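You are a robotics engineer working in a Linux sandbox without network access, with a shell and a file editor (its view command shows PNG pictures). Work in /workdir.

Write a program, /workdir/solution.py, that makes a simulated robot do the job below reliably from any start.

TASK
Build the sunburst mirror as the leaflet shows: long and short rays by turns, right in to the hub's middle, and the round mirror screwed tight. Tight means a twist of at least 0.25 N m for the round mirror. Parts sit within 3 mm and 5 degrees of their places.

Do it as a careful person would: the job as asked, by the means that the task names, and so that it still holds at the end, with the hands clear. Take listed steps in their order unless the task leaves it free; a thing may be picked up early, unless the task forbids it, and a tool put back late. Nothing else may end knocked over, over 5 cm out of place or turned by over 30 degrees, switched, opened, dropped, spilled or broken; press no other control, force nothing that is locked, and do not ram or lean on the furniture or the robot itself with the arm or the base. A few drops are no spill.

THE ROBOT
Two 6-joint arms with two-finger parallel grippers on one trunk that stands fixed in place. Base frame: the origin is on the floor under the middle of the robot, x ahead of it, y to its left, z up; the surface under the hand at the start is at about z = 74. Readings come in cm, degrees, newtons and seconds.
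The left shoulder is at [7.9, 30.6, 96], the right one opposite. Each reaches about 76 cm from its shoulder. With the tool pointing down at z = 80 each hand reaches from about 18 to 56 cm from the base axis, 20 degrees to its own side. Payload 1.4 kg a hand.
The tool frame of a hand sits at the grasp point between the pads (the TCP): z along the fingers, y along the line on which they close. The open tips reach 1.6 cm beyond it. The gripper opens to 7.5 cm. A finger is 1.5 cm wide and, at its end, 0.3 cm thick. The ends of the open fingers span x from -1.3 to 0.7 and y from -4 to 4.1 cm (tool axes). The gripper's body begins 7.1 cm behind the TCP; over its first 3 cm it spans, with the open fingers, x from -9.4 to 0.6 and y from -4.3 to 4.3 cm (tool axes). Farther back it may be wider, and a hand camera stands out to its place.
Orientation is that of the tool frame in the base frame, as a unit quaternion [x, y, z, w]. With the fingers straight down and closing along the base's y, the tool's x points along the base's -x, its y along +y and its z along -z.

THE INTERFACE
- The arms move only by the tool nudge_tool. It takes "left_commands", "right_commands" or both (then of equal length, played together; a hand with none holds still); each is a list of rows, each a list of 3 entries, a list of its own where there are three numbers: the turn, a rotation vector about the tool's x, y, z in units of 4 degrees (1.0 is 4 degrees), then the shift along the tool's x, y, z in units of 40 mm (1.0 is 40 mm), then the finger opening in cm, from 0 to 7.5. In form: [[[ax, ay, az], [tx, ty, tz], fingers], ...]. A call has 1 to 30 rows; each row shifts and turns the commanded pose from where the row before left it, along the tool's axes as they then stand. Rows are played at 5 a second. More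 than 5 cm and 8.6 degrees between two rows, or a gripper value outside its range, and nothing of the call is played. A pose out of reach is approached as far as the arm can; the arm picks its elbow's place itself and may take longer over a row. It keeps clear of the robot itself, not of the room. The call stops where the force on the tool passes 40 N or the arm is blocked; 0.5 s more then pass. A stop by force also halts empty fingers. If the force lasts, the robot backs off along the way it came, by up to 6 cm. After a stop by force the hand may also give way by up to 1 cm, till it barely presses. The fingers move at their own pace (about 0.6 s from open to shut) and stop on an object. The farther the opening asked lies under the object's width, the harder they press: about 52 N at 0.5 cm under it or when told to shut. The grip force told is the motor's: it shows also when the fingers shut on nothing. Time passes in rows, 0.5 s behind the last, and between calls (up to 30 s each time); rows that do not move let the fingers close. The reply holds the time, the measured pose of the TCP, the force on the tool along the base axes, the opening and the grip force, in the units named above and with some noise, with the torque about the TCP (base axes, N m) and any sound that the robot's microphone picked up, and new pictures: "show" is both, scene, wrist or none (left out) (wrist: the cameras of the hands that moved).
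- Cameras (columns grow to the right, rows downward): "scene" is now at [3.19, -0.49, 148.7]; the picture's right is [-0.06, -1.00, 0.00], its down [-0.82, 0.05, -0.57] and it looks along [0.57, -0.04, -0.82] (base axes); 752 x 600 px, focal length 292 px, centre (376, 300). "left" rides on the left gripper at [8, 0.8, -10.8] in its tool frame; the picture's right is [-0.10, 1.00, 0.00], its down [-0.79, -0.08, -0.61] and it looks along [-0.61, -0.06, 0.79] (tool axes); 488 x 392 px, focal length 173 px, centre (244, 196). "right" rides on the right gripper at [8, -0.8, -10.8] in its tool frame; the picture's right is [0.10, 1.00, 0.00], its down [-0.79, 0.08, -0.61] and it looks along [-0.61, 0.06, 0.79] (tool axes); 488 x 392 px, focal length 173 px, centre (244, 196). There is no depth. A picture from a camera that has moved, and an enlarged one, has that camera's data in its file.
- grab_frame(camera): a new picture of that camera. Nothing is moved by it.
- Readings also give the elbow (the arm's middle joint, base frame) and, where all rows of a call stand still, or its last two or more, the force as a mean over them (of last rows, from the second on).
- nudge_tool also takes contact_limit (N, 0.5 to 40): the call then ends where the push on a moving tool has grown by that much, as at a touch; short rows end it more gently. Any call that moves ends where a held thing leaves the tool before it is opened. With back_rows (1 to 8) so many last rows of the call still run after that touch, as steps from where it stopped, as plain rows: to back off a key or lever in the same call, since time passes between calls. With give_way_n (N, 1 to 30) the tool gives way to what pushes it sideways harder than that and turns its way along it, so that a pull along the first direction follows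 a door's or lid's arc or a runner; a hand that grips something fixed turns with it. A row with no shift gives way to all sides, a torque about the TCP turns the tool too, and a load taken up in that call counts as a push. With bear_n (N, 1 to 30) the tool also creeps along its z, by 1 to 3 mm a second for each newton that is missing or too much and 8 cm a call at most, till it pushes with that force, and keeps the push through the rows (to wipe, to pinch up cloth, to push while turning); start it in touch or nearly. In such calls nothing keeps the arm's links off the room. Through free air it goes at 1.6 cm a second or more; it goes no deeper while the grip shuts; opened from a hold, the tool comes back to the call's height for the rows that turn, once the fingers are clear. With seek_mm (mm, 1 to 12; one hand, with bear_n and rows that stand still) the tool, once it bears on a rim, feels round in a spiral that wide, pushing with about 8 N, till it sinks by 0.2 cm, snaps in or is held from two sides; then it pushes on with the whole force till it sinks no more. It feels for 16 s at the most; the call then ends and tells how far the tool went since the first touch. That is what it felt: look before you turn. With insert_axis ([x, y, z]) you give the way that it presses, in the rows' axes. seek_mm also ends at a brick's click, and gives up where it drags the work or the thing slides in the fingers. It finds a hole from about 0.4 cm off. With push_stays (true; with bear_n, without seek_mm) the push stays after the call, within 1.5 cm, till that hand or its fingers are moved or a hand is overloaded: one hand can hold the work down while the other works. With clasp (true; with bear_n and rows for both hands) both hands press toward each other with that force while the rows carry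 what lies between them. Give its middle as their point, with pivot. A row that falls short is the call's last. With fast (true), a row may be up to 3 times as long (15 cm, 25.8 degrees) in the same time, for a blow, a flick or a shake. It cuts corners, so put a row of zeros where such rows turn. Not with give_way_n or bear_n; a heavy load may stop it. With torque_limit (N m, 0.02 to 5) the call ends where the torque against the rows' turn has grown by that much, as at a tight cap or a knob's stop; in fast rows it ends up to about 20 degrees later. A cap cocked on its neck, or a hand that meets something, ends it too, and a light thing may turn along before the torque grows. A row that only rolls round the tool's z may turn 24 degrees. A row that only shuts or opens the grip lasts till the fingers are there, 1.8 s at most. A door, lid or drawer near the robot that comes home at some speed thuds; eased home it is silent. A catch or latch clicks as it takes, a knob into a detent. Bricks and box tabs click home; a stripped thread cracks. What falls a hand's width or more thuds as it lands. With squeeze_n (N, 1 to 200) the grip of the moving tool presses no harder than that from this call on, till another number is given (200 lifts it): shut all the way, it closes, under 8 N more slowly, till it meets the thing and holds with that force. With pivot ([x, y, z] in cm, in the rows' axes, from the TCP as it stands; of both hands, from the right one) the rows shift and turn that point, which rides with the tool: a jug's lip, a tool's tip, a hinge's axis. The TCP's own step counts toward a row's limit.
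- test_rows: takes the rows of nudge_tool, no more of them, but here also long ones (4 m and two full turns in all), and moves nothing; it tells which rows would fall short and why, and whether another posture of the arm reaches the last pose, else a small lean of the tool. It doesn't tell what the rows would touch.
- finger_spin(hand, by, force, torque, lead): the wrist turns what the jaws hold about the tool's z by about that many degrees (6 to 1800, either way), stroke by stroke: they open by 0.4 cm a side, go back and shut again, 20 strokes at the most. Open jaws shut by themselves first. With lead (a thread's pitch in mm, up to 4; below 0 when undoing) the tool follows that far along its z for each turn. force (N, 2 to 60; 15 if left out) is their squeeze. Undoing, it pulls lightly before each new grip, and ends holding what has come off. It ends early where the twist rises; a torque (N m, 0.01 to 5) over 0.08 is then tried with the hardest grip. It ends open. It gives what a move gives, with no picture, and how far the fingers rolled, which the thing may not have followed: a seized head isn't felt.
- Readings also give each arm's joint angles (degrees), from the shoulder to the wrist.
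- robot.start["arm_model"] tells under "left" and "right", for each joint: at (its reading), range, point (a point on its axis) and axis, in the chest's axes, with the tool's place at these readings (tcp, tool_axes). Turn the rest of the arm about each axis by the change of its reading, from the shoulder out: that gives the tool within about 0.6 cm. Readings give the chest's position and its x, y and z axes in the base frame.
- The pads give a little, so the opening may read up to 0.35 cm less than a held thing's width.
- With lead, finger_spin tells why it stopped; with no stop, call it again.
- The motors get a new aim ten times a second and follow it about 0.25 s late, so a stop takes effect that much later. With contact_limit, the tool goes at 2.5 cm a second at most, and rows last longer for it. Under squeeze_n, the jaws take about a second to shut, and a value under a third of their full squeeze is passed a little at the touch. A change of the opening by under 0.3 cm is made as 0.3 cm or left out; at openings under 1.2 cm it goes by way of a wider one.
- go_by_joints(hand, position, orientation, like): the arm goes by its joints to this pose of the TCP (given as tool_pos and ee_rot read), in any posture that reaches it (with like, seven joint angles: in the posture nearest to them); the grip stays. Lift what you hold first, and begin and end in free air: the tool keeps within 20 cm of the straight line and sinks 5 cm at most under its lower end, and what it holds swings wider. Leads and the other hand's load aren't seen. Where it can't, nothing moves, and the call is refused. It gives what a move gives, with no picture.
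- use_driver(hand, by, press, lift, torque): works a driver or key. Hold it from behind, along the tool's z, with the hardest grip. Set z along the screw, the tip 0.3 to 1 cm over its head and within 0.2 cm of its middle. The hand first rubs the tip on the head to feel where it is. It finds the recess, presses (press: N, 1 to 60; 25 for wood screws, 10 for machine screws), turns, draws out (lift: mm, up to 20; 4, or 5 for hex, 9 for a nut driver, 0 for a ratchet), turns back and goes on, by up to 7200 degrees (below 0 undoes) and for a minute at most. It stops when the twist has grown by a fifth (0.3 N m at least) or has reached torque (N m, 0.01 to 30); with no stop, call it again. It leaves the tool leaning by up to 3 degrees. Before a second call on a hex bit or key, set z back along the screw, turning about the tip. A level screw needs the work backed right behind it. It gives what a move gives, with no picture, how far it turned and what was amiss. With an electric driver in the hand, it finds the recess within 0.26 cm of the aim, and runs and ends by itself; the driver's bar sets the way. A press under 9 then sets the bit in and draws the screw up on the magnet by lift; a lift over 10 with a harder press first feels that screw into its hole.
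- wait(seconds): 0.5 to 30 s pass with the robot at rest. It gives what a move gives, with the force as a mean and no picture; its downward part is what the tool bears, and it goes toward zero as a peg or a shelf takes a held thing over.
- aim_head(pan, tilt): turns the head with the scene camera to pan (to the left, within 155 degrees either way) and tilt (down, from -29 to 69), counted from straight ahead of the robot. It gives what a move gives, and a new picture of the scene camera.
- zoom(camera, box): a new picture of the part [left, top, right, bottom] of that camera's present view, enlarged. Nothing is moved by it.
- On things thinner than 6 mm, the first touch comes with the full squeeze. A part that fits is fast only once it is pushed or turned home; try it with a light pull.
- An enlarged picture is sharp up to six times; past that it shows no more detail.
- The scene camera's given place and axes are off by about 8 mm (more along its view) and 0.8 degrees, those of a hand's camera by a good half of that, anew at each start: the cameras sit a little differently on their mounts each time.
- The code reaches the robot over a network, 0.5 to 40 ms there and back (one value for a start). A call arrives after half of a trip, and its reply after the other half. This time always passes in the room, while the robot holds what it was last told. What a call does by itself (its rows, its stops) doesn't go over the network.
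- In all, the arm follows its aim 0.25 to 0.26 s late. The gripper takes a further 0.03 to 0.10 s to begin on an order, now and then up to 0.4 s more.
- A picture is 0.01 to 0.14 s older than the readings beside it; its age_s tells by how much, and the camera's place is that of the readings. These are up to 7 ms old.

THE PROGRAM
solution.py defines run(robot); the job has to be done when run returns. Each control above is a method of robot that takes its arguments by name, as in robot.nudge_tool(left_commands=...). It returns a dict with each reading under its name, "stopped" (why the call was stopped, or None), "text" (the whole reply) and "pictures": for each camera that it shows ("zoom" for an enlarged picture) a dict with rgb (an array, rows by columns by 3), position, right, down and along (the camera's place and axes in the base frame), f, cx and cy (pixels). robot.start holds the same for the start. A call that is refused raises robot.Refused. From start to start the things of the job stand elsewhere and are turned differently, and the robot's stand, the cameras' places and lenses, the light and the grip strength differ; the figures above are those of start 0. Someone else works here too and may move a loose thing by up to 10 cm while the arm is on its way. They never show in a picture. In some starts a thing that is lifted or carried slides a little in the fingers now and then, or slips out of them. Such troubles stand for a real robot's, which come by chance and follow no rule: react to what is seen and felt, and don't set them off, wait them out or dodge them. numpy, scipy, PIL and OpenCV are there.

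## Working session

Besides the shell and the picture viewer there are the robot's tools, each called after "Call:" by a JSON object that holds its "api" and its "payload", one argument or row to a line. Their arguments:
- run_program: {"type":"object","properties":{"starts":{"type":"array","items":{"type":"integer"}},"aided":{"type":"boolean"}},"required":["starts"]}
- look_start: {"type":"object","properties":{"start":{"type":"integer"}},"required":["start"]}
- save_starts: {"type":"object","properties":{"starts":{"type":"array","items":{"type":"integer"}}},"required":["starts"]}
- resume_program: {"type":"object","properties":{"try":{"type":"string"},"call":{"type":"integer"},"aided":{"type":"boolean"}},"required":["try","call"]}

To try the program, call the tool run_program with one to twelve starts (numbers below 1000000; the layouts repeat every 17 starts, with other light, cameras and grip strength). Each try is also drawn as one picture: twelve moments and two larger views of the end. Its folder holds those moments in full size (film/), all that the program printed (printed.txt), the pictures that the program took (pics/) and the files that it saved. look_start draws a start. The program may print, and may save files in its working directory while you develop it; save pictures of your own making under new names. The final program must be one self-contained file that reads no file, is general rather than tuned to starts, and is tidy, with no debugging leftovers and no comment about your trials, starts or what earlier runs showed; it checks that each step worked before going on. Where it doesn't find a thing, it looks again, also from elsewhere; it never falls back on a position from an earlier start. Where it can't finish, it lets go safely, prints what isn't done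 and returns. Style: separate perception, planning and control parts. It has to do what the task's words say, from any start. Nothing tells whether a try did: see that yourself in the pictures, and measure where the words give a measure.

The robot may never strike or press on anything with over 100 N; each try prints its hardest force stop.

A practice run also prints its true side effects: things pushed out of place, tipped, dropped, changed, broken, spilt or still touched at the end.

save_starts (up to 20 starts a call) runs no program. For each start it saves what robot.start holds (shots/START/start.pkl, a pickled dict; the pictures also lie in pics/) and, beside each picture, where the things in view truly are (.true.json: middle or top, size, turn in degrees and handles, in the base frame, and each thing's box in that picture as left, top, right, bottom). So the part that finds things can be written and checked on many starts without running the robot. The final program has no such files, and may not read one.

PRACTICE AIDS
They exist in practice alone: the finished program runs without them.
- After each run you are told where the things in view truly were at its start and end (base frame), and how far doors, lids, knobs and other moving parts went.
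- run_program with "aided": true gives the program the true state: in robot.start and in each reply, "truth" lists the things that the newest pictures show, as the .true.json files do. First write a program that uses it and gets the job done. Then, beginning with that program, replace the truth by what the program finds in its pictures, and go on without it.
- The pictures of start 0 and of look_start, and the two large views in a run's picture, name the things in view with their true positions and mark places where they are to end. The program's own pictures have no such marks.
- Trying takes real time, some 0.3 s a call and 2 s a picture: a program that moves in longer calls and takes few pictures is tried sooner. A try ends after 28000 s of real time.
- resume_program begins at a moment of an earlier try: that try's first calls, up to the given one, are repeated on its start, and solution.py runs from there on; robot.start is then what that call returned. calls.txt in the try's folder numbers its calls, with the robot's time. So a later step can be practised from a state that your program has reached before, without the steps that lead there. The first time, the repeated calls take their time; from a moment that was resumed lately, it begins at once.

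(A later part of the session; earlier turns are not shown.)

```bash
cd /workdir/dev; cat p2_fit.py
```

```text
# ---------------------------------------------------------------------------
# Perception: pictures and edge models
# ---------------------------------------------------------------------------

TABLE = 74.0
SLOTS = 14
SLOT_STEP = 360.0 / SLOTS
SLOT_FLOOR, TOOTH_TOP, SLOT_HALF = 0.6, 1.44, 0.64
BOSS_RADIUS, BOSS_TOP, HUB_RADIUS, STUD_TOP = 3.8, 1.66, 6.8, 3.3
BAR_HALF, BALL = 0.6, 1.2
PLATE_SEAT, PLATE_FLOOR = 1.8, 0.2
RAY_LENGTH = {"long": 12.2, "short": 8.8}

ANY, DARK, BRIGHT = 0, 1, -1


class View:
    """A picture and the pose of the camera that took it."""

    def __init__(self, picture, pose):
        self.rgb = picture["rgb"]
        self.pose = pose
        self.f = picture["f"]
        self.centre = np.array([picture["cx"], picture["cy"]])
        self.size = np.array(self.rgb.shape[1::-1])
        self.eye = place_of(pose)
        self.smooth = cv2.GaussianBlur(self.rgb.astype(np.float32), (0, 0), 0.7)
        self.mask = np.zeros(self.rgb.shape[:2], np.uint8)

    def project(self, points):
        local = (np.asarray(points, float) - self.eye) @ self.pose[:3, :3]
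        return self.centre + self.f * local[..., :2] / np.maximum(local[..., 2:], 0.5)

    def sight(self, pixels):
        flat = (np.asarray(pixels, float) - self.centre) / self.f
        return unit(np.concatenate([flat, np.ones_like(flat[..., :1])], -1) @ self.pose[:3, :3].T)

    def on_level(self, pixels, height):
        sight = self.sight(pixels)
        return self.eye + sight * (height - self.eye[2]) / sight[..., 2:]

    def shows(self, pixels, margin=2.0):
        """Which pixels lie in the picture and aren't masked."""
        whole = np.clip(pixels, 0, self.size - 1).astype(int)
        return np.all((pixels > margin) & (pixels < self.size - margin), -1) & (self.mask[whole[..., 1], whole[..., 0]] == 0)

    def colours(self, pixels):
        """Smoothed colours at a grid (rows, columns, 2) of pixel positions."""
        grid = (pixels - 0.5).astype(np.float32)
        return cv2.remap(self.smooth, grid, None, cv2.INTER_LINEAR, borderMode=cv2.BORDER_REPLICATE)


def edge_table(points, along, outward, shade, weight=1.0, slack=0.012):
    """One row for each edge point: place, direction, outward side, shade inside, weight, slack."""
    ones = np.ones((len(points), 1))
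    return np.hstack([points] + [column * ones for column in (along, outward, shade, weight, slack)])


def circle_edges(radius, height, count, shade, weight=1.0):
    out = ring(1.0, 0.0, count)
    return edge_table(ring(radius, height, count), ring(1.0, 0.0, count, 90.0), out, shade, weight)


def ball_edges(centre, radius, eye, slack, count=28):
    sight = eye - centre
    far = norm(sight)
    side = unit(np.cross(sight, [0.31, 0.95, 0.02]))
    axes = np.array([side, np.cross(sight / far, side), sight / far])
    out = ring(1.0, 0.0, count) @ axes
    near = radius * radius / far
    points = centre + near * axes[2] + out * math.sqrt(radius * radius - near * near)
    return edge_table(points, ring(1.0, 0.0, count, 90.0) @ axes, out, ANY, slack=slack)


class Prism:
    """A convex body given as a stack of quadrilaterals, sampled along its edges."""

    def __init__(self, layers, spacing, shortest=0.7):
        corners = np.concatenate(layers)
        top = len(corners) - 4
        faces = [[0, 1, 2, 3], [top, top + 1, top + 2, top + 3]]
        faces += [[k + i, k + (i + 1) % 4, k + 4 + (i + 1) % 4, k + 4 + i]
                  for k in range(0, top, 4) for i in range(4)]
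        sides = {}
        for face in faces:
            quad = corners[face]
            normal = unit(np.cross(quad[2] - quad[0], quad[3] - quad[1]))
            normal *= np.sign(normal @ (quad.mean(0) - corners.mean(0)))
            for i in range(4):
                sides.setdefault(tuple(sorted((face[i], face[i - 1]))), []).append(normal)
        rows = []
        for (a, b), normals in sides.items():
            run = corners[b] - corners[a]
            if norm(run) >= shortest:
                count = max(3, round(norm(run) / spacing))
                for t in np.linspace(0.17, norm(run) - 0.17, count) / norm(run):
                    rows.append(np.r_[corners[a] + t * run, unit(run), normals[0], normals[1]])
        self.rows = np.array(rows)

    def repeated(self, poses):
        rows = self.rows.reshape(-1, 4, 3)
        self.rows = np.concatenate([rows @ p[:3, :3].T for p in poses]).reshape(-1, 12)
        return self

    def edges(self, eye, shade, crease_weight=0.0):
        points, along, first, second = np.split(self.rows, 4, 1)
        sight = unit(eye - points)
        a, b = (sight * first).sum(1), (sight * second).sum(1)
        rim = (a > 0) != (b > 0)
        table = [edge_table(points[rim], along[rim], (first + second)[rim], shade)]
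        crease = (a > 0.12) & (b > 0.12)
        if crease_weight:
            table.append(edge_table(points[crease], along[crease], (first - second)[crease], ANY, crease_weight))
        return np.concatenate(table)


def hidden_by_box(points, eye, low, high):
    """Which points lie behind or in the box from low to high, as seen from the eye."""
    run = eye - points
    run = np.where(np.abs(run) < 1e-9, 1e-9, run)
    a, b = (np.asarray(low) - points) / run, (np.asarray(high) - points) / run
    enter, leave = np.minimum(a, b).max(1), np.maximum(a, b).min(1)
    return (enter < leave) & (leave > 0) & (enter < 1)


def hidden_by_disc(points, eye, radius, height):
    run = eye - points
    cross = points + run * ((height - points[:, 2]) / run[:, 2])[:, None]
    return (points[:, 2] < height - 0.01) & (np.hypot(cross[:, 0], cross[:, 1]) < radius)


def hidden_by_ball(points, eye, centre, radius):
    sight = unit(eye - points)
    reach = np.maximum(((centre - points) * sight).sum(1), 0.0)
    return np.linalg.norm(points + sight * reach[:, None] - centre, axis=1) < radius


def slot_pose(slot):
    """Pose, in the hub's frame, of a ray that sits right in this slot."""
    return turn(z=slot * SLOT_STEP) @ shift(BOSS_RADIUS, 0.0, SLOT_FLOOR + BAR_HALF)


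class RayModel:
    """A ray: the origin is the middle of its blunt end and x runs to the ball."""

    def __init__(self, kind):
        self.kind = kind
        self.length = RAY_LENGTH[kind]
        self.bar_length = self.length - 2 * BALL + 0.2
        self.ball = np.array([self.length - BALL, 0.0, 0.0])
        square = np.array([[0, -1, -1], [0, 1, -1], [0, 1, 1], [0, -1, 1]]) * BAR_HALF
        self.bar = Prism([square, square + [self.bar_length, 0, 0]], 0.3)
        self.bulk = np.array([[x, 0.0, 0.0, 0.7, BAR_HALF] for x in np.arange(0.5, self.bar_length, 0.6)]
                             + [[*self.ball, BALL, BALL]])
        self.hull = np.concatenate([square + [x, 0, 0] for x in np.arange(0.0, self.bar_length, 1.5)]
                                   + [self.ball + BALL * np.r_[ring(1.0, 0.0, 6), [[0, 0, -1]]]])

    def hides(self, points, eye, margin=0.05):
        half = BAR_HALF + margin
        return (hidden_by_box(points, eye, [-margin, -half, -half], [self.bar_length, half, half])
                | hidden_by_ball(points, eye, self.ball, BALL + margin))

    def edges(self, eye):
        bar = self.bar.edges(eye, ANY, 0.4)
        end = bar[:, 0] < 1e-6
        bar[end, 10] = np.where(bar[end, 2] > BAR_HALF - 1e-6, 4.0, 1.0)
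        bar = bar[~hidden_by_ball(bar[:, :3], eye, self.ball, BALL)]
        facets = 0.04 if self.kind == "short" else 0.0
        ball = ball_edges(self.ball, BALL - facets, eye, 0.012 + facets)
        half = BAR_HALF + 0.1
        ball = ball[~hidden_by_box(ball[:, :3], eye, [0, -half, -half], [self.bar_length + 0.1, half, half])]
        return np.concatenate([bar, ball])


RAYS = {kind: RayModel(kind) for kind in RAY_LENGTH}


def tooth_layer(height, half_gap):
    half = SLOT_STEP / 2
    spread = [(r, s * (r * sind(half) - half_gap) / cosd(half)) for r, s in ((3.9, -1), (6.7, -1), (6.7, 1), (3.9, 1))]
    return np.array([[x, y, height] for x, y in spread])


class DiscModel:
    """A round part: the origin is under its middle, the outline gives its height over the radius."""

    def __init__(self, outline, circles):
        self.radii, self.heights = np.transpose(outline)
        self.radius, self.height = self.radii.max(), self.heights.max()
        self.bulk = np.array([[0.0, 0.0, 0.0, self.radius, self.height]])
        self.hull = np.concatenate([ring(self.radius, 0.0, 16), ring(self.radius / 2, 0.0, 8)])
        self.table = np.concatenate([circle_edges(r, z, max(20, round(14 * r)), ANY, w) for r, z, w in circles])

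    def hides(self, points, eye, margin=0.05):
        hidden, run = np.zeros(len(points), bool), eye - points
        for level in np.linspace(0.0, self.height, 8):
            cross = points + run * ((level - points[:, 2]) / run[:, 2])[:, None]
            radius = np.hypot(cross[:, 0], cross[:, 1])
            solid = (radius < self.radius + margin) & (level < np.interp(radius, self.radii, self.heights) + 0.01)
            hidden |= solid & (level > points[:, 2] + 0.05)
        return hidden

    def edges(self, eye):
        return self.table[~self.hides(self.table[:, :3], eye, 0.0)]


PLATE = DiscModel([(0.0, PLATE_FLOOR), (5.59, PLATE_FLOOR), (5.6, 1.4), (6.6, 1.4)],
                  [(6.6, 1.4, 1.0), (5.6, 1.4, 1.0), (5.58, PLATE_FLOOR, 0.5), (6.6, 0.0, 0.5), (0.55, PLATE_FLOOR, 2.0)])
MIRROR = DiscModel([(0.0, 1.54), (2.82, 1.54), (2.9, 1.4)], [(2.9, 1.4, 0.7), (2.55, 1.54, 1.5), (2.9, 0.0, 1.0)])


class HubModel:
    """The hub with the rays in its slots: the origin is under its middle and x runs along a slot."""

    teeth = Prism([tooth_layer(SLOT_FLOOR, SLOT_HALF), tooth_layer(TOOTH_TOP - 0.17, SLOT_HALF),
                   tooth_layer(TOOTH_TOP, SLOT_HALF + 0.116)], 0.45
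                  ).repeated([turn(z=(k + 0.5) * SLOT_STEP) for k in range(SLOTS)])

    bulk = np.array([[0.0, 0.0, 0.0, HUB_RADIUS, BOSS_TOP], [0.0, 0.0, 0.0, 0.5, STUD_TOP]])
    hull = ring(HUB_RADIUS, 0.0, 16)

    def __init__(self, filled=None):
        self.filled = filled or {}

    def edges(self, eye):
        teeth = self.teeth.edges(eye, DARK)
        teeth = teeth[~hidden_by_disc(teeth[:, :3], eye, BOSS_RADIUS + 0.05, BOSS_TOP)]
        side = unit([-eye[1], eye[0], 0.0])
        shaft = np.outer(np.linspace(2.1, 3.1, 5), [0, 0, 1])
        stud = [edge_table(shaft + 0.39 * out, [0, 0, 1], out, ANY, 0.5, 0.03) for out in (side, -side)]
        table = np.concatenate([teeth, circle_edges(3.66, BOSS_TOP, 56, BRIGHT, 0.5)] + stud)
        owner = np.full(len(table), -1)
        for slot, kind in self.filled.items():
            pose = slot_pose(slot)
            ray = RAYS[kind].edges(carry(inverse(pose), eye))
            outside = np.maximum(ray[:, :1] - (HUB_RADIUS - BOSS_RADIUS), 0.0)
            slack = 0.025 + 0.01 * outside + 0.08 * (np.abs(ray[:, 3:4]) < 0.999)
            keep = (ray[:, 0] > 0.4) & ((outside[:, 0] > 0.5) | (ray[:, 2] > 0))
            ray = edge_table(carry(pose, ray[:, :3]), ray[:, 3:6] @ pose[:3, :3].T, ray[:, 6:9] @ pose[:3, :3].T,
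                             ANY, ray[:, 10:11] * np.where(outside > 0, 0.35, 0.7), slack)[keep]
            table, owner = np.concatenate([table, ray]), np.r_[owner, np.full(len(ray), slot)]
        for slot, kind in self.filled.items():
            keep = (owner == slot) | ~shadow_of(RAYS[kind], slot_pose(slot))(table[:, :3], eye)
            table, owner = table[keep], owner[keep]
        return table


MODELS = dict(RAYS, hub=HubModel(), plate=PLATE, mirror=MIRROR)


def shadow_of(model, pose):
    """A test for the points that the part at this pose hides from an eye."""
    back = inverse(pose)
    return lambda points, eye: model.hides(carry(back, points), carry(back, eye), 0.12)


def shadows_of(parts):
    """A test for the points that any of the parts hides from an eye."""
    tests = [shadow_of(part.model, part.pose) for part in parts]
    return lambda points, eye: np.any([np.zeros(len(points), bool)] + [test(points, eye) for test in tests], 0)


def find_edges(view, pixels, normals, shade, reach):
    """Searches along each normal for the edge; gives its offset in pixels and its contrast."""
    step = 0.5 if reach < 12 else 1.0
    count = int(reach / step) + 3
    offsets = np.arange(-count, count + 1) * step
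    line = pixels[:, None] + normals[:, None] * offsets[:, None]
    side = (normals[:, ::-1] * [1.2, -1.2])[:, None]
    colour = (view.colours(line) + view.colours(line + side) + view.colours(line - side)) / 3
    change = colour[:, 4:] - colour[:, :-4]
    level = cv2.blur(colour.mean(2), (11, 1))[:, 2:-2] + 25.0
    light = change.mean(2)
    tint = change - colour[:, 2:-2] * (light / (colour[:, 2:-2].mean(2) + 5.0))[..., None]
    free = np.sqrt(light ** 2 + 1.5 * (tint ** 2).sum(2))
    strength = np.where(shade[:, None] == ANY, free, light * shade[:, None])
    offsets = offsets[2:-2]
    peak = (strength[:, 1:-1] >= strength[:, :-2]) & (strength[:, 1:-1] > strength[:, 2:])
    merit = np.sqrt(np.maximum(strength / level, 0)) * np.exp(-0.7 * (offsets / reach) ** 2)
    best = (merit[:, 1:-1] * peak).argmax(1) + 1
    rows = np.arange(len(pixels))
    before, top, after = (strength[rows, best + k] for k in (-1, 0, 1))
    fine = np.clip(0.5 * (after - before) / np.maximum(2 * top - before - after, 1e-6), -0.5, 0.5)
    return offsets[best] + fine * step, top / level[rows, best] * peak[rows, best - 1]


class Fit:
    """A fitted pose, the share of edge points that were found, and its uncertainty."""

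    def __init__(self, pose, support, count, spread):
        self.pose, self.support, self.count, self.spread = pose, support, count, spread


def edge_terms(view, model, pose, reach, hidden):
    """Linearised edge errors in cm for small moves of the model along its own axes."""
    eye = carry(inverse(pose), view.eye)
    table = model.edges(eye)
    points = carry(pose, table[:, :3])
    pixels = view.project(points)
    keep = view.shows(pixels, 4.0)
    if hidden is not None:
        keep &= ~hidden(points, view.eye)
    if keep.sum() < 3:
        return None
    table, points, pixels = table[keep], points[keep], pixels[keep]
    across = unit(np.cross(table[:, 3:6], table[:, :3] - eye))
    across *= np.where((across * table[:, 6:9]).sum(1) < 0, -1.0, 1.0)[:, None]
    along = unit(view.project(points + 0.01 * table[:, 3:6] @ pose[:3, :3].T) - pixels)
    normals = along[:, ::-1] * [1, -1]
    scale = ((view.project(points + 0.01 * across @ pose[:3, :3].T) - pixels) * normals).sum(1) / 0.01
    normals *= np.sign(scale)[:, None]
    scale = np.maximum(np.abs(scale), 1e-3)
    offset, contrast = find_edges(view, pixels, normals, table[:, 9], max(2.0, reach * np.median(scale)))
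    slope = np.hstack([across, np.radians(np.cross(table[:, :3], across))])
    clear = np.clip((contrast - 0.03) / 0.07, 0.0, 1.0)
    return slope, offset / scale, clear, np.hypot(0.35 / scale, table[:, 11]), table[:, 10]


def fit_pose(views, model, guess, doubt, reaches, hidden=None, pivot=(0.0, 0.0, 0.0)):
    """Moves the model from the guess onto the edges in the views.

    doubt: how far the guess may be off along and about its axes, taken at the pivot.
    reaches: how far edges are sought in each round.
    """
    pose, centre = guess, shift(*pivot)
    prior = np.diag(1.0 / np.square(doubt))
    for reach in reaches:
        terms = [t for t in (edge_terms(v, model, pose, reach, hidden) for v in views) if t]
        if not terms:
            return Fit(guess, 0.0, 0, np.array(doubt, float))
        slope, error, clear, noise, weight = (np.concatenate(part) for part in zip(*terms))
        slope[:, 3:] -= np.radians(np.cross(pivot, slope[:, :3]))
        drift = twist(inverse(guess @ centre) @ pose @ centre)
        move = np.zeros(6)
        for width in (0.7, 0.45, 0.3, 0.2, 0.2):
            sigma = np.maximum(noise * 1.5, reach * width)
            trust = clear * weight / (1 + ((error - slope @ move) / sigma) ** 2) ** 2
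            gain = trust / (4.0 * np.maximum(noise, 0.1 * reach) ** 2)
            normal = slope.T @ (slope * gain[:, None]) + prior
            move = np.linalg.solve(normal, slope.T @ (gain * error) - prior @ drift)
        pose = pose @ centre @ from_twist(move) @ inverse(centre)
    found = (np.abs(error - slope @ move) < 2.5 * noise) & (clear > 0.15)
    return Fit(pose, float(np.average(found, weights=weight)), int(found.sum()), np.sqrt(np.diag(np.linalg.inv(normal))))


def best_fit(view, model, guesses, doubt, reaches, hidden=None, pivot=(0.0, 0.0, 0.0), enough=1.0):
    """The best of the fits from these guesses, or the first with enough support."""
    fits = []
    for guess in guesses:
        fits.append(fit_pose([view], model, guess, doubt, reaches, hidden, pivot))
        if fits[-1].support > enough and fits[-1].count >= 25:
            break
    return max(fits, key=lambda fit: fit.support * min(fit.count, 25))


def moves_about(pivot, along, across, yaws):
    """All small moves in the level that are made up of these shifts and turns about the pivot."""
    turns = np.array([shift(*pivot) @ turn(z=yaw) @ inverse(shift(*pivot)) for yaw in yaws])
    return np.concatenate([shift(x, y) @ turns for x in along for y in across])


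def scan(view, model, guess, moves, step):
    """The guess after the move that brings most of the model's edges onto edges, weak or strong."""
    table = model.edges(carry(inverse(guess), view.eye))
    points = carry(guess, table[:, :3])
    along = view.project(points + step * table[:, 3:6] @ guess[:3, :3].T) - view.project(points)
    normals = unit(along[:, ::-1] * [1, -1]) * max(1.0, 0.6 * step * view.f / norm(view.eye - place_of(guess)))
    poses = guess @ moves
    pixels = view.project(table[:, :3] @ poses[:, :3, :3].transpose(0, 2, 1) + poses[:, None, :3, 3])
    inner, outer = view.colours(pixels - normals), view.colours(pixels + normals)
    contrast = np.linalg.norm(inner - outer, axis=2) / (inner.mean(2) + outer.mean(2) + 50.0)
    return poses[((contrast / (contrast + 0.08) * view.shows(pixels)) @ table[:, 10]).argmax()]
```

```bash
cd /workdir/dev; cat p2c_bench.py p2d_track.py p2e_survey.py; grep -n "^def \|^[A-Z]" p2b_hand.py; sed -n '/^def find_hub/,$p' p2b_hand.py
```

```text
# ---------------------------------------------------------------------------
# Perception: what lies where on the table
# ---------------------------------------------------------------------------

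CELL = 0.25
GRID_CORNER = np.array([8.0, -70.0])
GRID_SHAPE = (336, 560)
COUNTS = {"long": SLOTS // 2, "short": SLOTS // 2, "plate": 1, "mirror": 1}
NAMES = {"long": "long ray", "short": "short ray", "plate": "pearl plate", "mirror": "round mirror"}


def cell_of(points):
    """Column and row of the table's grid; rows run along x and columns along y."""
    return ((np.asarray(points)[..., :2] - GRID_CORNER) / CELL)[..., ::-1]


def place_at(column, row, height):
    return np.array([*(GRID_CORNER + np.array([row, column]) * CELL), height])


def lookup(grid, points):
    cells = np.clip(np.round(cell_of(points)).astype(int), 0, np.array(GRID_SHAPE[::-1]) - 1)
    return grid[cells[..., 1], cells[..., 0]]


def paint(grid, centre, radius, value):
    cv2.circle(grid, np.round(4 * cell_of(centre)).astype(int).tolist(), round(4 * radius / CELL), float(value), -1, shift=2)


def grown(grid, margin):
    """The grid with its high values spread by the margin, or its low ones if that is negative."""
    size = 2 * round(abs(margin) / CELL) + 1
    disc = cv2.getStructuringElement(cv2.MORPH_ELLIPSE, (size, size))
    return cv2.dilate(grid, disc) if margin > 0 else cv2.erode(grid, disc)


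def lying(kind, middle, yaw, floor):
    """The pose in which a ray with this middle and yaw comes to rest on the floor."""
    model = RAYS[kind]
    blunt, along = middle - heading(yaw) * model.length / 2, model.bulk[:, 0]
    least = lookup(floor, blunt + np.outer(along, heading(yaw))) + model.bulk[:, 4]
    pitches = np.arange(-0.3, 0.3, 0.005)
    heights = (least - np.outer(pitches, along)).max(1)
    best = np.argmin(heights + pitches * 0.58 * model.length)
    return shift(*blunt[:2], heights[best]) @ turn(z=yaw) @ turn(y=-math.degrees(pitches[best]))


def resting(model, middle, floor):
    """The pose in which a round part with this middle comes to rest on the floor."""
    spread = np.concatenate([ring(share * model.radius, 0.0, 16) for share in (0.2, 0.4, 0.6, 0.8, 0.95)])
    pitches = np.concatenate([ring(size, 0.0, 24) for size in np.arange(0.0, 0.3, 0.02)])
    heights = (lookup(floor, middle + spread) - pitches @ spread.T).max(1)
    x, y, _ = np.degrees(pitches[heights.argmin()])
    return shift(*middle[:2], heights.min()) @ turn(y, -x)


class Part:
    """A part of the job. exact: a close look gave its pose. tried: the styles in which it was sought."""

    def __init__(self, kind, pose):
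        self.kind, self.pose = kind, pose
        self.exact, self.tried = False, []

    @property
    def model(self):
        return MODELS[self.kind]

    @property
    def core(self):
        return carry(self.pose, self.model.bulk[:, :3])

    def overlaps(self, other):
        """Whether the other part is of this kind and takes up much the same room."""
        gaps = np.linalg.norm(self.core[:, None, :2] - other.core[:, :2], axis=2)
        return other.kind == self.kind and (gaps.min(1) < 0.9).mean() > 0.4

    def recall(self, earlier):
        """Takes over what was learnt about this part if it still lies as before."""
        for other in earlier:
            if other.kind == self.kind and np.abs(other.core - self.core)[:, :2].max() < 1.2:
                self.tried = other.tried
                if other.exact:
                    self.pose, self.exact = other.pose, True


class Relief:
    """The heights of the ground and of the parts on it."""

    def __init__(self, ground, parts, margin=0.0):
        discs = [(*place[:2], place[2] + rise, radius) for part in parts
                 for place, (radius, rise) in zip(part.core, part.model.bulk[:, 3:])]
        heights = np.zeros_like(ground)
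        for disc in sorted(discs, key=lambda disc: disc[2]):
            paint(heights, disc[:2], disc[3], disc[2])
        self.heights = grown(np.maximum(heights, ground), margin)

    def clearance(self, points):
        return float((points[:, 2] - lookup(self.heights, points)).min())

    def overlap(self, points):
        """About how many of the points lie in something."""
        return float(np.clip((lookup(self.heights, points) - points[:, 2]) / 0.5, 0.0, 1.0).sum())


class Bench:
    """What is known of the table: its ground, the hub with what sits on it, and the loose parts."""

    def __init__(self):
        self.table = np.zeros(GRID_SHAPE, bool)
        self.floor = np.full(GRID_SHAPE, TABLE, np.float32)
        self.ground = self.floor.copy()
        self.hub = None
        self.filled = {}
        self.stacked = []
        self.loose = []
        self.tight = False

    def built(self):
        """The hub and all that sits on it."""
        seated = [Part(kind, self.hub.pose @ slot_pose(slot)) for slot, kind in self.filled.items()]
        return [self.hub] + seated + self.stacked if self.hub else []

    def parts(self):
        return self.built() + self.loose

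    def loose_of(self, kind):
        return [part for part in self.loose if part.kind == kind]

    def lacking(self, kind):
        """How many parts of this kind have yet to go on the hub."""
        return COUNTS[kind] - sum(part.kind == kind for part in self.built())

    def next_kind(self):
        return next((kind for kind in COUNTS if self.lacking(kind) > 0), None)

    def slot_choices(self, kind):
        """The sets of free slots that this kind of ray may fill: long and short go by turns."""
        starts = {(slot + (other != kind)) % 2 for slot, other in self.filled.items()} or {0, 1}
        return [[slot for slot in range(start, SLOTS, 2) if slot not in self.filled] for start in sorted(starts)]


# ---------------------------------------------------------------------------
# Perception: close looks with a hand's camera
# ---------------------------------------------------------------------------

WIDE = (0.7, 0.5, 0.4, 0.3, 0.2, 0.1, 0.06, 0.06)
NARROW = (0.2, 0.15, 0.1, 0.06, 0.06)
WIDEST_GAP = 0.22
MIRROR_SEAT = 2.4
STACK_HEIGHTS = {"plate": (PLATE_SEAT,), "mirror": (MIRROR_SEAT, 2.7, 3.0)}


def outline_points(part, margin):
    """Points round a part, to aim a camera by."""
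    points = carry(part.pose, part.model.hull)
    return np.concatenate([points + offset for offset in np.r_[np.eye(3), -np.eye(3)] * margin])


def levelled(pose):
    """The pose of a round part, set level if it is nearly so."""
    return pose if tilt_of(pose) > 4.5 else shift(*place_of(pose))


def locate_ray(view, ray):
    """Fits a lying ray to a close view. It may lie rolled, or higher than thought, on other parts."""
    pivot, doubt = (ray.model.length / 2, 0.0, 0.0), [0.5, 0.5, 0.3, 2.0, 1.5, 2.0]
    moves = moves_about(pivot, np.linspace(-1.3, 1.3, 14), np.linspace(-1.3, 1.3, 14), np.linspace(-6.0, 6.0, 7))
    middle = upright(ray.pose) @ shift(*pivot)

    def guesses():
        for rise, pitch in ((0.0, 0.0), (0.5, 0.0), (-0.5, 0.0), (0.5, 7.0), (0.5, -7.0), (1.1, 0.0), (1.0, 14.0), (1.0, -14.0)):
            pose = shift(z=rise) @ middle @ turn(y=pitch) @ inverse(shift(*pivot))
            for roll in (0.0, 45.0):
                yield scan(view, ray.model, pose @ turn(x=roll), turn(x=-roll) @ moves @ turn(x=roll), 0.2)

    return best_fit(view, ray.model, guesses(), doubt, (0.3,) + NARROW, None, pivot, 0.86)


def locate_disc(view, part):
    """Fits the lying plate or mirror to a close view."""
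    guesses = [shift(x, y, z) @ part.pose for z in (0.0, -0.8, 0.8) for x in (0.0, -0.7, 0.7) for y in (0.0, -0.7, 0.7)]
    fit = best_fit(view, part.model, guesses, [1.0, 1.0, 0.4, 3.0, 3.0, 0.01], WIDE, enough=0.85)
    fit.pose = levelled(fit.pose)
    return fit


def locate_held_ray(view, kind, tool, held):
    """Fits the ray in the fingers; where it doesn't fit as it was taken, it may have slid."""
    guess = tool @ held
    pivot = carry(inverse(held), PINCH - [0.0, 0.0, 0.5]) * [1, 0, 0]
    guesses = [guess @ shift(x) for x in (0.0, -0.3, 0.3)]
    fit = best_fit(view, RAYS[kind], guesses, [0.3, 0.1, 0.1, 0.5, 0.7, 0.5], NARROW, None, pivot)
    if fit.support < 0.72:
        about = shift(*pivot)
        guesses = [guess @ about @ shift(x, 0.0, z) @ turn(y=pitch) @ inverse(about)
                   for x in (0.0, -0.6, 0.6, -1.2, 1.2) for z in (0.0, -0.4) for pitch in (0.0, -6.0, 6.0, 14.0)]
        slid = best_fit(view, RAYS[kind], guesses, [0.5, 0.1, 0.25, 1.0, 3.0, 0.5], WIDE[2:], None, pivot)
        fit = slid if slid.support > fit.support + 0.15 else fit
    return fit


def locate_held_disc(view, model, tool, held):
    """Fits the plate or the mirror in the fingers."""
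    doubt = [0.3, 0.3, 0.2, 1.5, 1.5, 0.01]
    fit = fit_pose([view], model, tool @ held, doubt, (0.4, 0.3) + NARROW)
    if fit.support < 0.75:
        guesses = [tool @ shift(x, 0.0, z) @ shift(*PINCH) @ turn(y=pitch) @ shift(*-PINCH) @ held
                   for x in (0.0, -0.6, 0.6) for z in (0.0, 0.5) for pitch in (0.0, -7.0, 7.0)]
        fit = best_fit(view, model, guesses + [fit.pose], [0.5, 0.5, 0.3, 3.0, 3.0, 0.01], WIDE[1:])
    return fit


def locate_seated_ray(view, hub, slot, kind, hidden):
    """Fits a ray that should lie in this slot; it may stand off the middle."""
    back = inverse(hub)

    def sunk(points, eye):
        local = carry(back, points)
        return (np.hypot(local[:, 0], local[:, 1]) < HUB_RADIUS + 0.4) & (local[:, 2] < TOOTH_TOP) | hidden(points, eye)

    guesses = [hub @ slot_pose(slot) @ shift(gap) for gap in (0.0, 0.3, 0.7)]
    return best_fit(view, RAYS[kind], guesses, [0.4, 0.06, 0.04, 1.0, 0.3, 1.0], NARROW, sunk)


def sits_right(view, hub, slot, kind, cover=()):
    """Whether the view shows the ray flat in this slot and right in to the hub's middle."""
    fit = locate_seated_ray(view, hub, slot, kind, shadows_of(cover))
    off = twist(inverse(hub @ slot_pose(slot)) @ fit.pose)
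    note("    seat", slot, kind, off, fit.support, fit.count)  #dbg
    return fit.support > 0.55 and off[0] < WIDEST_GAP + 0.08 * len(cover) and abs(off[5]) < 3.0


def find_stacked(view, hub, kind):
    """A list of the plate or the mirror if the view shows it on the stud, else an empty one."""
    guesses = [hub @ shift(z=height) for height in STACK_HEIGHTS[kind]]
    fit = best_fit(view, MODELS[kind], guesses, [0.15, 0.15, 0.1, 1.0, 1.0, 0.01], (0.3,) + NARROW)
    off = twist(inverse(hub) @ fit.pose)
    note("    stacked", kind, off, fit.support, fit.count)  #dbg
    level = norm(off[3:5]) < 4.0 and off[2] < max(STACK_HEIGHTS[kind]) + 0.3
    found = fit.support > 0.55 and norm(off[:2]) < 0.3 and level
    return [Part(kind, shift(*place_of(hub)[:2], TABLE + off[2]))] if found else []


def locate_hub(view, pose, filled, hidden=None):
    """Fits the hub, with the rays that it holds, to a close view."""
    model = HubModel(filled)
    fit = fit_pose([view], model, pose, [0.5, 0.5, 0.2, 0.6, 0.6, 2.0], (0.5, 0.3, 0.2, 0.1, 0.06, 0.06), hidden)
    if fit.support < 0.75:
        guesses = [pose @ shift(x, y, z) for x in (0.0, -0.7, 0.7) for y in (0.0, -0.7, 0.7) for z in (-0.3, 0.3)]
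        fit = best_fit(view, model, guesses + [fit.pose], [0.7, 0.7, 0.4, 1.0, 1.0, 2.0], WIDE[1:], hidden)
    return fit


def locate_turned_hub(view, pose, filled, hidden):
    """Fits the hub under the plate when it may have turned by any angle."""
    model, doubt = HubModel(filled), [0.5, 0.5, 0.2, 0.6, 0.6, 3.0]
    fit = fit_pose([view], model, pose, doubt, WIDE[1:], hidden)
    if fit.support < 0.8:
        guesses = [pose @ turn(z=share * SLOT_STEP) for share in np.arange(-6, 6) / 6.0]
        fit = best_fit(view, model, guesses, doubt, WIDE, hidden)
    return fit


def follow_hub(view, pose, filled, hidden):
    """Corrects the pose of the hub when little of it but its rays shows."""
    guesses = [pose @ shift(*offset) for offset in np.r_[np.zeros((1, 3)), ring(0.25, 0.0, 4)]]
    return best_fit(view, HubModel(filled), guesses, [0.25, 0.25, 0.08, 0.25, 0.25, 0.3], (0.25,) + NARROW, hidden)


# ---------------------------------------------------------------------------
# Perception: the survey of the table
# ---------------------------------------------------------------------------

MAT_TOP, RACK_TOP, SIGN_TOP, TALLEST = 74.8, 75.4, 77.6, 101.0
MAP_LEVEL, FARTHEST = RACK_TOP, 80.0
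STAMP = np.indices((65, 65)).transpose(1, 2, 0) * CELL - 32 * CELL


def ramp(values, low, high):
    return np.clip((values - low) / (high - low), 0.0, 1.0).astype(np.float32)


def filtered(grid, stamp):
    return cv2.filter2D(grid, -1, stamp.astype(np.float32), borderType=cv2.BORDER_CONSTANT)


def mean_of(cells):
    """A stamp that takes the mean over these of its cells."""
    return cells / cells.sum()


def band(inner, outer, centre=(0.0, 0.0)):
    radius = np.linalg.norm(STAMP - centre, axis=2)
    return (radius >= inner) & (radius <= outer)


def cleaned(cells, radius):
    """The cells without the specks and lines that are narrower than twice the radius."""
    return grown(grown(cells.astype(np.uint8), -radius), radius) > 0


def widened(cells, margin):
    return grown(cells.astype(np.uint8), margin) > 0


def peaks(score, least, count):
    """Column and row of the highest peaks, at least 1.5 cm apart."""
    rows, columns = np.nonzero((score >= grown(score, 1.5)) & (score > least))
    return [(columns[k], rows[k]) for k in np.argsort(-score[rows, columns])[:count]]


def box_round(cells):
    return cv2.minAreaRect(np.argwhere(cells)[:, ::-1].astype(np.float32))


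class Survey:
    """The table as seen from above, put together from one or more views, by its colours."""

    def __init__(self, views, earlier=None):
        self.views = views
        grid = np.dstack([*(np.indices(GRID_SHAPE) * CELL + GRID_CORNER[:, None, None]), np.full(GRID_SHAPE, MAP_LEVEL)])
        colours, self.seen = np.zeros((*GRID_SHAPE, 3), np.float32), np.zeros(GRID_SHAPE, bool)
        for view in views:
            pixels = view.project(grid)
            shown = view.shows(pixels)
            colours[shown] = view.colours(pixels)[shown]
            self.seen |= shown
        logs = np.log(colours + 4.0)
        tones = np.dstack([logs[..., 0] - logs[..., 1], logs[..., 2] - logs[..., 1], np.log(colours.mean(2) + 4.0)])
        woody = self.seen & (tones[..., 1] < -0.12) & (tones[..., 1] > -0.6) & (tones[..., 0] > 0.0)
        red, blue, light = (tones - np.median(tones[woody], axis=0)).transpose(2, 0, 1)
        grey = ramp(blue, 0.1, 0.2) * ramp(red, -0.45, -0.3) * self.seen
        self.gold = ramp(-blue, 0.2, 0.45) * ramp(red, -0.2, -0.1)
        self.teal = ramp(-red, 0.35, 0.6)
        self.brown = ramp(red, 0.0, 0.1) * ramp(-light, 0.25, 0.5) * (1.0 - self.gold)
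        self.silver = grey * ramp(light, -0.5, -0.25)
        self.slate = (grey > 0.5) & (light < -0.28)
        self.wood = (np.abs(red) < 0.13) & (np.abs(blue) < 0.13) & (light > -0.9) & (light < 0.45) & self.seen
        self.dbg = (red, blue, light, colours)  #dbg
        if earlier is None:
            self.map_table()
            self.map_floor([])
        else:
            self.field, self.floor = earlier.field & self.seen, earlier.floor

    def view_of(self, place):
        return min(self.views, key=lambda v: np.abs(v.project(place) / v.size - 0.5).max())

    def along_sight(self, place, height):
        """Where a thing that shows at this place of the map is, if it has this height."""
        eye = self.view_of(place).eye
        return eye + (place - eye) * (height - eye[2]) / (place[2] - eye[2])

    def footprint(self, parts, margin):
        """The cells of the map that show these parts."""
        covered = np.zeros(GRID_SHAPE, np.uint8)
        for part in parts:
            for place, (radius, rise) in zip(part.core, part.model.bulk[:, 3:]):
                for level in (0.0, rise):
                    paint(covered, self.along_sight(place + [0.0, 0.0, level], MAP_LEVEL), radius + margin, 1)
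        return covered > 0

    def map_table(self):
        """Marks the table's top and, as the place to search, all of it but the leaflet."""
        wood = cleaned(self.wood, 0.5)
        middle = wood[:, round(cell_of([0.0, -40.0])[0]):round(cell_of([0.0, 40.0])[0])]
        self.front = int(np.percentile(middle.argmax(0), 25)) + 2
        self.table = np.maximum.accumulate(wood, axis=0)
        self.table[:self.front] = False
        count, labels = cv2.connectedComponents(cleaned(widened(self.table & ~wood, 0.5), 2.75).astype(np.uint8))
        patches = [labels == label for label in range(1, count)]
        paper = np.any([patch & (patch.sum() * CELL ** 2 > 400.0) & (self.slate[patch].mean() < 0.15) for patch in patches], 0)
        self.paper = np.maximum.accumulate(paper, axis=0)
        self.field = ~widened(self.paper, 1.5)
        self.field[:max(self.front - 4, 0)] = False
        self.field[round(cell_of([FARTHEST, 0.0])[1]):] = False

    def map_floor(self, parts):
        """Marks the heights of mats and racks, and where the signs stand."""
        free = ~self.footprint(parts, 0.8) & self.field
        free[:self.front + 2] = False
        slate = cleaned(self.slate & free, 0.5)
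        count, labels = cv2.connectedComponents(widened(slate, 4.0).astype(np.uint8))
        self.floor, self.signs = np.full(GRID_SHAPE, TABLE, np.float32), np.zeros(GRID_SHAPE, np.uint8)
        for label in range(1, count):
            box = box_round((labels == label) & slate)
            if 18.0 < min(box[1]) * CELL and max(box[1]) * CELL < 40.0:
                corners = np.array([self.along_sight(place_at(*c, MAP_LEVEL), MAT_TOP) for c in cv2.boxPoints(box)])
                mat = cv2.fillConvexPoly(np.zeros(GRID_SHAPE, np.uint8), np.round(cell_of(corners)).astype(np.int32), 1)
                self.floor[mat > 0] = MAT_TOP
                rails = cleaned(self.wood & free & widened(mat, -1.0), 0.25)
                if rails.any() and min(box_round(rails)[1]) * CELL < 9.0:
                    cv2.fillConvexPoly(self.floor, np.round(cv2.boxPoints(box_round(rails))).astype(np.int32), RACK_TOP)
                ends = cell_of(corners[np.argsort(corners[:, 0])[2:]] + [0.6, 0.0, 0.0])
                cv2.line(self.signs, *np.round(ends).astype(int).tolist(), 1, 2)

    def ground(self, parts):
        """The heights of all but these parts; an unknown thing counts as high as it can be."""
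        known = self.wood | ~self.seen | self.footprint(parts, 0.8) | (grown(self.floor, 1.0) > TABLE)
        unknown = widened(widened(cleaned(self.table & ~known, 0.75) | self.paper, 1.5), -1.5)
        ground, depth = np.where(self.signs > 0, np.float32(SIGN_TOP), self.floor), np.zeros(GRID_SHAPE[1], np.float32)
        for row, present in zip(ground, unknown):
            depth = (depth + CELL) * present
            np.maximum(row, np.minimum(TABLE + 4.0 * depth, TALLEST), out=row)
        return ground

    def hub_places(self):
        """The places that look most like the hub's ring of teeth."""
        score = filtered(self.brown, mean_of(band(4.4, 6.4)) - mean_of(band(0.0, 3.0) | band(7.6, 8.0)))
        return [self.along_sight(place_at(*cell, MAP_LEVEL), TABLE + TOOTH_TOP) - [0.0, 0.0, TOOTH_TOP]
                for cell in peaks(score * self.field, 0.12, 2)]

    def kind_at(self, pose):
        """The kind of ray whose ball shows where it would be if the ray had this pose; None if neither."""
        for kind, colour in (("short", self.teal), ("long", self.silver)):
            if lookup(colour, self.along_sight(carry(pose, RAYS[kind].ball), MAP_LEVEL) + ring(0.5, 0.0, 6)).mean() > 0.4:
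                return kind
        return None

    def find_discs(self, kind, known, floor):
        """A list of the plate or the mirror where it rests on the floor; empty if it isn't seen."""
        model, free = MODELS[kind], self.field & ~self.footprint([part for part in known if part.kind == "short"], 0.3)
        if kind == "plate":
            score = filtered(self.silver, mean_of(band(3.2, 6.4)) - mean_of(band(7.3, 8.0)))
        else:
            score = filtered(self.gold * free, mean_of(band(2.2, 3.2)) - mean_of(band(0.0, 1.8) | band(3.8, 4.5)))
        options = []
        for column, row in peaks(score * self.field, 0.45 if kind == "plate" else 0.12, 3):
            spot = place_at(column, row, MAP_LEVEL)
            middle = self.along_sight(spot, lookup(floor, spot) + 0.6 * model.height)
            guesses = [resting(model, middle + offset, floor) for offset in np.r_[np.zeros((1, 3)), ring(0.7, 0.0, 4)]]
            fit = best_fit(self.view_of(spot), model, guesses, [1.0, 1.0, 0.02, 4.0, 4.0, 0.01], WIDE)
            options.append((fit.support + score[row, column], fit.pose))
            note("  disc", kind, spot[:2], score[row, column], fit.support, tilt_of(fit.pose))  #dbg
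        merit, pose = max(options, key=lambda pair: pair[0], default=(0.0, None))
        return [Part(kind, levelled(pose))] if merit > 0.8 else []

    def ray_scores(self, kind, free):
        """For each cell, how well a ray with its middle there suits the colours, and its yaw."""
        length, yaws, scores = RAY_LENGTH[kind], np.arange(0.0, 360.0, 6.0), []
        bar_colour, ball_colour = (self.gold, self.teal) if kind == "short" else (self.silver, self.silver)
        for yaw in yaws:
            along, across = STAMP @ heading(yaw)[:2] + length / 2, np.abs(STAMP @ heading(yaw + 90.0)[:2])
            beside, centre = (along > 0.0) & (along < length - 2 * BALL), heading(yaw)[:2] * (length / 2 - BALL)
            bar = filtered(bar_colour * free, mean_of(beside & (across < 0.5)) - mean_of(beside & (np.abs(across - 1.35) < 0.3)))
            ball = filtered(ball_colour * free, mean_of(band(0.0, BALL, centre) & (across > 0.5))
                            - mean_of(band(1.6, 2.1, centre) & ((along > length - BALL) | (across > 1.2))))
            scores.append(0.6 * bar + 0.4 * ball - np.maximum(0.3 - np.minimum(bar, ball), 0.0))
        return np.max(scores, 0), yaws[np.argmax(scores, 0)]

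    def find_rays(self, kind, count, known, floor):
        """Up to so many rays of this kind that rest on the floor, apart from the known parts."""
        score, yaws = self.ray_scores(kind, ~self.footprint([part for part in known if part.kind in (kind, "plate")], 0.1))
        model, middle, rays = RAYS[kind], (RAY_LENGTH[kind] / 2, 0.0, 0.0), []
        moves = moves_about(middle, np.linspace(-0.8, 0.8, 11), np.linspace(-0.45, 0.45, 7), np.linspace(-4.5, 4.5, 7))
        note("  scores", kind, np.array([score[r, c] for c, r in peaks(score * self.field, 0.3, count + 3)]))  #dbg
        for column, row in peaks(score * self.field, 0.6, count + 6):
            spot, yaw = place_at(column, row, MAP_LEVEL), yaws[row, column]
            level = carry(lying(kind, spot, yaw, floor), middle)[2] + 0.3 * (kind == "long")
            pose = scan(self.view_of(spot), model, lying(kind, self.along_sight(spot, level), yaw, floor), moves, 0.15)
            ray = Part(kind, lying(kind, carry(pose, middle), yaw_of(pose), floor))
            if len(rays) < count and not any(ray.overlaps(other) for other in rays + known):
                rays.append(ray)
        return rays

    def find_loose(self, bench):
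        """Adds to the bench those of its missing parts that are seen."""
        floor = Relief(self.floor, bench.built()).heights
        for kind in ("plate", "long", "short", "mirror"):
            count = bench.lacking(kind) - len(bench.loose_of(kind))
            if count > 0 and kind in RAYS:
                bench.loose += self.find_rays(kind, count, bench.parts(), floor)
            elif count > 0:
                bench.loose += self.find_discs(kind, bench.parts(), floor)


5:FINGER_TIP = np.array([0.75, 0.15, 1.3])
6:FINGER_END = 1.6
7:PINCH = np.array([0.45, 0.0, 1.55])
8:FINGER = np.array([[[x, y, z] for x in xs for y in (-0.08, thick)] for z, xs, thick in (
10:PALM = np.array([[x, y, z] for x in (-9.4, 0.6) for y in (-4.8, 4.8) for z in (-7.1, -10.0)])
13:def sample(image, pixels):
18:def hand_mask(view, tool, opening):
28:def same_slots(hub, like):
33:def on_table(pose):
37:def seek_hub(view, guess, radius, turns):
55:def find_hub(view, guess, radius, filled=None, least=0.7):
66:def find_fingertips(views, tool, opening):
def find_hub(view, guess, radius, filled=None, least=0.7):
    """The hub within the radius of the guess, however it is turned; None if it isn't seen."""
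    for height in (0.0, 0.8, -0.8, 1.6, -1.6):
        coarse = seek_hub(view, shift(z=height) @ guess, radius, np.arange(-4, 5) * SLOT_STEP / 9)[1]
        fit = fit_pose([view], HubModel(filled), coarse, [1, 1, 1, 2, 2, 4], [0.5, 0.4, 0.3, 0.3, 0.2, 0.2, 0.1, 0.06, 0.06])
        if fit.support > least and fit.count > 50:
            fit.pose = same_slots(fit.pose, guess)
            return fit
    return None


def find_fingertips(views, tool, opening):
    """Lines of sight, in the camera's axes, to both fingertips; the views share one zoom."""
    light = np.array([v.smooth.max(2) for v in views])
    backdrop = np.percentile(light, 70, axis=0)
    view, sights = views[0], []
    for side in (-1, 1):
        tip = view.project(carry(tool, (FINGER_TIP + [0, opening / 2, 0]) * [1, side, 1]))
        half = int(0.08 * view.f)
        left, top = (tip - half).astype(int)
        window = cv2.resize(backdrop[top:top + 2 * half, left:left + 2 * half], None, fx=4, fy=4,
                            interpolation=cv2.INTER_CUBIC)
        dark, bright = np.percentile(window, [2, 50])
        labels = cv2.connectedComponents((window < (dark + bright) / 2).astype(np.uint8))[1]
        rows, columns = np.nonzero(labels == np.bincount(labels[-1], minlength=2)[1:].argmax() + 1)
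        if len(rows) == 0 or rows.min() == 0 or bright < 1.7 * dark:
            return None
        end = rows <= rows.min() + 0.016 * view.f
        pixel = np.array([left + (columns[end].mean() + 0.5) / 4, top + rows.min() / 4])
        sights.append(view.sight(pixel) @ view.pose[:3, :3])
    return np.array(sights)
```

```bash
cd /workdir/dev; cat t34.py; cat env.py | head -60; cat hov.py; ls /workdir/runs | tail -8; ls /workdir/runs/031*/ | head -5
```

```text
exec(open('/workdir/dev/env.py').read()); exec(open('/workdir/dev/p4_ctl.py').read())
import sys
run,s,a,b=sys.argv[1],sys.argv[2],int(sys.argv[3]),int(sys.argv[4])
L=loadpk(run+'/log'); k=0; low=np.full(6,999.); high=-low
for i,e in enumerate(L):
    if e.get('side')!=s: continue
    if e['tag']=='follow':
        aim=e['goal']+e['bias']+e['way']*friction('drag',e['goal']); low=np.minimum(low,aim); high=np.maximum(high,aim)
        if np.abs(e['goal']-e['q0']).max()>6 and np.abs(e['way']).min()>0 and place_of(tool_pose(s,e['q']))[2]>79.5:
            tgt=e['q']+e['way']*friction('drag',e['goal']); k+=1
            if a<=k<b: print(k,i,np.round(e['goal']).astype(int),'d',place_of(tool_pose(s,tgt))-place_of(tool_pose(s,aim)),tgt-aim,'low elbow %.0f'%low[2])
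            low=np.full(6,999.); high=-low
import glob
CTX={}; LOG=[]; TRUTH=[]
def note(*a):
    if CTX.get('verbose'): print(*a)
for f in sorted(glob.glob('/workdir/dev/p[123]*.py'))+['/workdir/dev/dbg.py']: exec(open(f).read())
exec(open('/workdir/dev/env.py').read())
import re
def hovers(runs):
    for run in runs:
        run=glob.glob('/workdir/runs/'+run)[0].split('/')[-1]
        for l in open(f'/workdir/runs/{run}/notes.txt'):
            m=re.match(r"\[\d+ \d+s v(\d+)\] (long|short) \[(.*?)\] \('(\w+)', (\w+), (\S+)\) (\S+) \S+ \S+ \S+ \[(.*?)\] (\S+)",l)
            if not m: continue
            v=rv_(run,int(m[1])); kind=m[2]; place=np.array(m[3].split(),float)
            if 'guess' in v.rec: pose=v.rec['guess']
            else:
                pose=v.rec['tool']@shift(z=4.0)@inverse(turn(x=float(m[7]))@ray_hold(kind,m[5]=='True',float(m[6])))
                p=-math.degrees(math.asin(pose[2,0])); p=0. if abs(place[2]-76)<.01 else p
                pose=shift(*place)@turn(z=yaw_of(pose))@turn(y=p)
            mid=carry(pose,[RAY_LENGTH[kind]/2,0,0]); T=[t for t in v.rec['truth'] if t['name'].startswith(kind)]
            t=min(T,key=lambda t:flat_distance(t['centre'],mid)) if T else None
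            yield run[4:]+':'+m[1],v,Part(kind,pose),t,np.array(m[8].split(),float),float(m[9])
if __name__=='__main__':
  for name,v,ray,t,tw,sup in hovers(['031_start0','031_start3']):
    pivot, doubt = (ray.model.length / 2, 0.0, 0.0), [0.5, 0.5, 0.3, 2.0, 1.5, 2.0]
    moves = moves_about(pivot, np.linspace(-1.3, 1.3, 14), np.linspace(-1.3, 1.3, 14), np.linspace(-6.0, 6.0, 7)); middle = upright(ray.pose) @ shift(*pivot); out=[]
    for rise,pitch in ((0,0),(.5,0),(-.5,0),(0,6),(0,-6)):
        pose = shift(z=rise) @ middle @ turn(y=pitch) @ inverse(shift(*pivot))
        f=fit_pose([v],ray.model,scan(v,ray.model,pose,moves,.2),doubt,(0.3,)+NARROW,None,pivot)
        out.append(f'{f.support:.2f}/{carry(f.pose,pivot)[2]-t["centre"][2]:.1f}/{-math.degrees(math.asin(f.pose[2,0])):.0f}')
    print(name,ray.kind[0],t['centre'][2],t['tilt'],' '.join(out))
030_start42
031_start0
031_start1
031_start3
032_start1
033_start1
034_start1
035_start1
/workdir/runs/031_start0/:
calls.txt
cp_113.pkl
cp_3.pkl
cp_304.pkl
```

```bash
cd /workdir/runs/031_start0; grep -n -B3 -A1 "missed the mirror" notes.txt | cut -c1-230 | head -24; cat /workdir/dev/seat_eval.py; tail -c 600 calls.txt
```

```text
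428-[679 992s v185]    see [ 0.01 -0.04  2.65 -0.53  0.17] 1.00 hub [ 36.87  -2.55  73.86   0.53  -0.17 -10.59] 0.93
429-[698 1017s v185]   stroke [0.06 0.08 0.07 0.07 0.07 0.08 0.08 0.09 0.07 0.07 0.05 0.05] [-1.8, 3.6, 10.1] [ 0.06  0.3  -0.49 -0.12  0.07 -0.52]
430-[702 1024s v186]    see [ 0.1  -0.07  2.56 -0.25  0.12] 0.98 hub [ 36.99  -2.76  73.85   0.25  -0.12 -10.81] 0.91
431:[709 1033s v186] TROUBLE the fingers missed the mirror
432-[714 1044s v186] checkpoint 714
--
455-[724 1056s v193]    see [ 0.01 -0.05  2.64 -0.    0.18] 0.99 hub [ 37.12  -2.8   73.76   0.    -0.18 -10.89] 0.89
456-[740 1078s v193]   stroke [0.08 0.06 0.07 0.08 0.07 0.07 0.04 0.07 0.06 0.05 0.07 0.04] [-2.5, 3.5, 7.2] [ 0.4   0.19 -0.19  0.4   0.93 -0.25]
457-[744 1086s v194]    see [ 0.1  -0.07  2.54 -0.34  0.25] 0.99 hub [ 37.19  -2.81  73.83   0.34  -0.25 -10.84] 0.89
458:[751 1095s v194] TROUBLE the fingers missed the mirror
459-[756 1106s v194] checkpoint 756
--
480-[761 1106s v199] TRUE hub [36.9, -2.8, 75.6] 118.00 gaps -36:0.04 -63:0.03 15:-0.05 -11:-0.06 118:-0.01 92:0.01 -139:0.02 -114:-0.01 169:-0.03 144:0.04 67:-0.09 -164:0.00 -89:0.00 41:-0.04
481-[764 1116s v200]    see [ 0.09 -0.04  2.52 -0.31  0.43] 0.96 hub [ 37.25  -2.87  73.81   0.31  -0.43 -10.82] 0.92
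482-[766 1118s v201]    see [ 0.08 -0.04  2.54 -0.25  0.26] 0.97 hub [ 37.18  -2.85  73.79   0.25  -0.26 -10.82] 0.91
483:[773 1127s v201] TROUBLE the fingers missed the mirror
484-[778 1138s v201] checkpoint 778
--
504-[783 1138s v206] TRUE hub [37.0, -2.8, 75.6] 118.00 gaps -36:0.04 -63:0.03 15:0.05 -10:0.04 118:-0.01 92:0.01 -140:0.04 -114:-0.01 169:-0.03 144:0.10 67:0.00 -165:-0.03 -89:0.00 41:-0.04
505-[786 1147s v207]    see [ 0.06 -0.01  2.54 -0.34  0.32] 0.98 hub [ 37.35  -2.86  73.78   0.34  -0.32 -10.94] 0.94
506-[788 1149s v208]    see [ 0.04 -0.03  2.58 -0.3   0.25] 0.96 hub [ 37.3   -2.81  73.78   0.3   -0.25 -11.02] 0.91
507:[795 1157s v208] TROUBLE the fingers missed the mirror
508-[800 1168s v208] checkpoint 800
import re,sys,glob,numpy as np
for run in sys.argv[1:]:
    L=open(glob.glob(f'/workdir/runs/{run}/notes.txt')[0]).read().splitlines(); 
    for i,l in enumerate(L):
        if '   check' in l:
            print(run[4:],l.split(']')[0][1:],'|',re.sub(' +',' ',L[i+2].split('] ',1)[1])[:75],'|', L[i+1].split('gaps')[1][:0], [x for x in L[i+1].split('gaps')[1].split() if '/' in x or abs(float(x.split(':')[1].split('/')[0]))>.15], 'END',[re.sub(' +',' ',x.split('end')[1]) for x in L[i-1:i] if ' end ' in x])
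_tool
841 1222.4 s nudge_tool
842 1223.9 s nudge_tool
843 1225.4 s nudge_tool
844 1226.9 s nudge_tool
845 1228.4 s nudge_tool
846 1230.0 s nudge_tool
847 1231.5 s nudge_tool
848 1233.0 s nudge_tool
849 1234.1 s nudge_tool
850 1235.2 s nudge_tool
851 1236.4 s nudge_tool
852 1237.5 s nudge_tool
853 1238.6 s nudge_tool
854 1239.7 s nudge_tool
855 1240.8 s nudge_tool
856 1241.7 s nudge_tool
857 1242.7 s nudge_tool
858 1242.7 s zoom
859 1244.6 s nudge_tool
860 1251.1 s nudge_tool
861 1252.6 s nudge_tool
862 1252.7 s grab_frame
863 1252.8 s zoom
864 1252.8 s zoom
865 1252.8 s zoom
866 1253.0 s zoom
```

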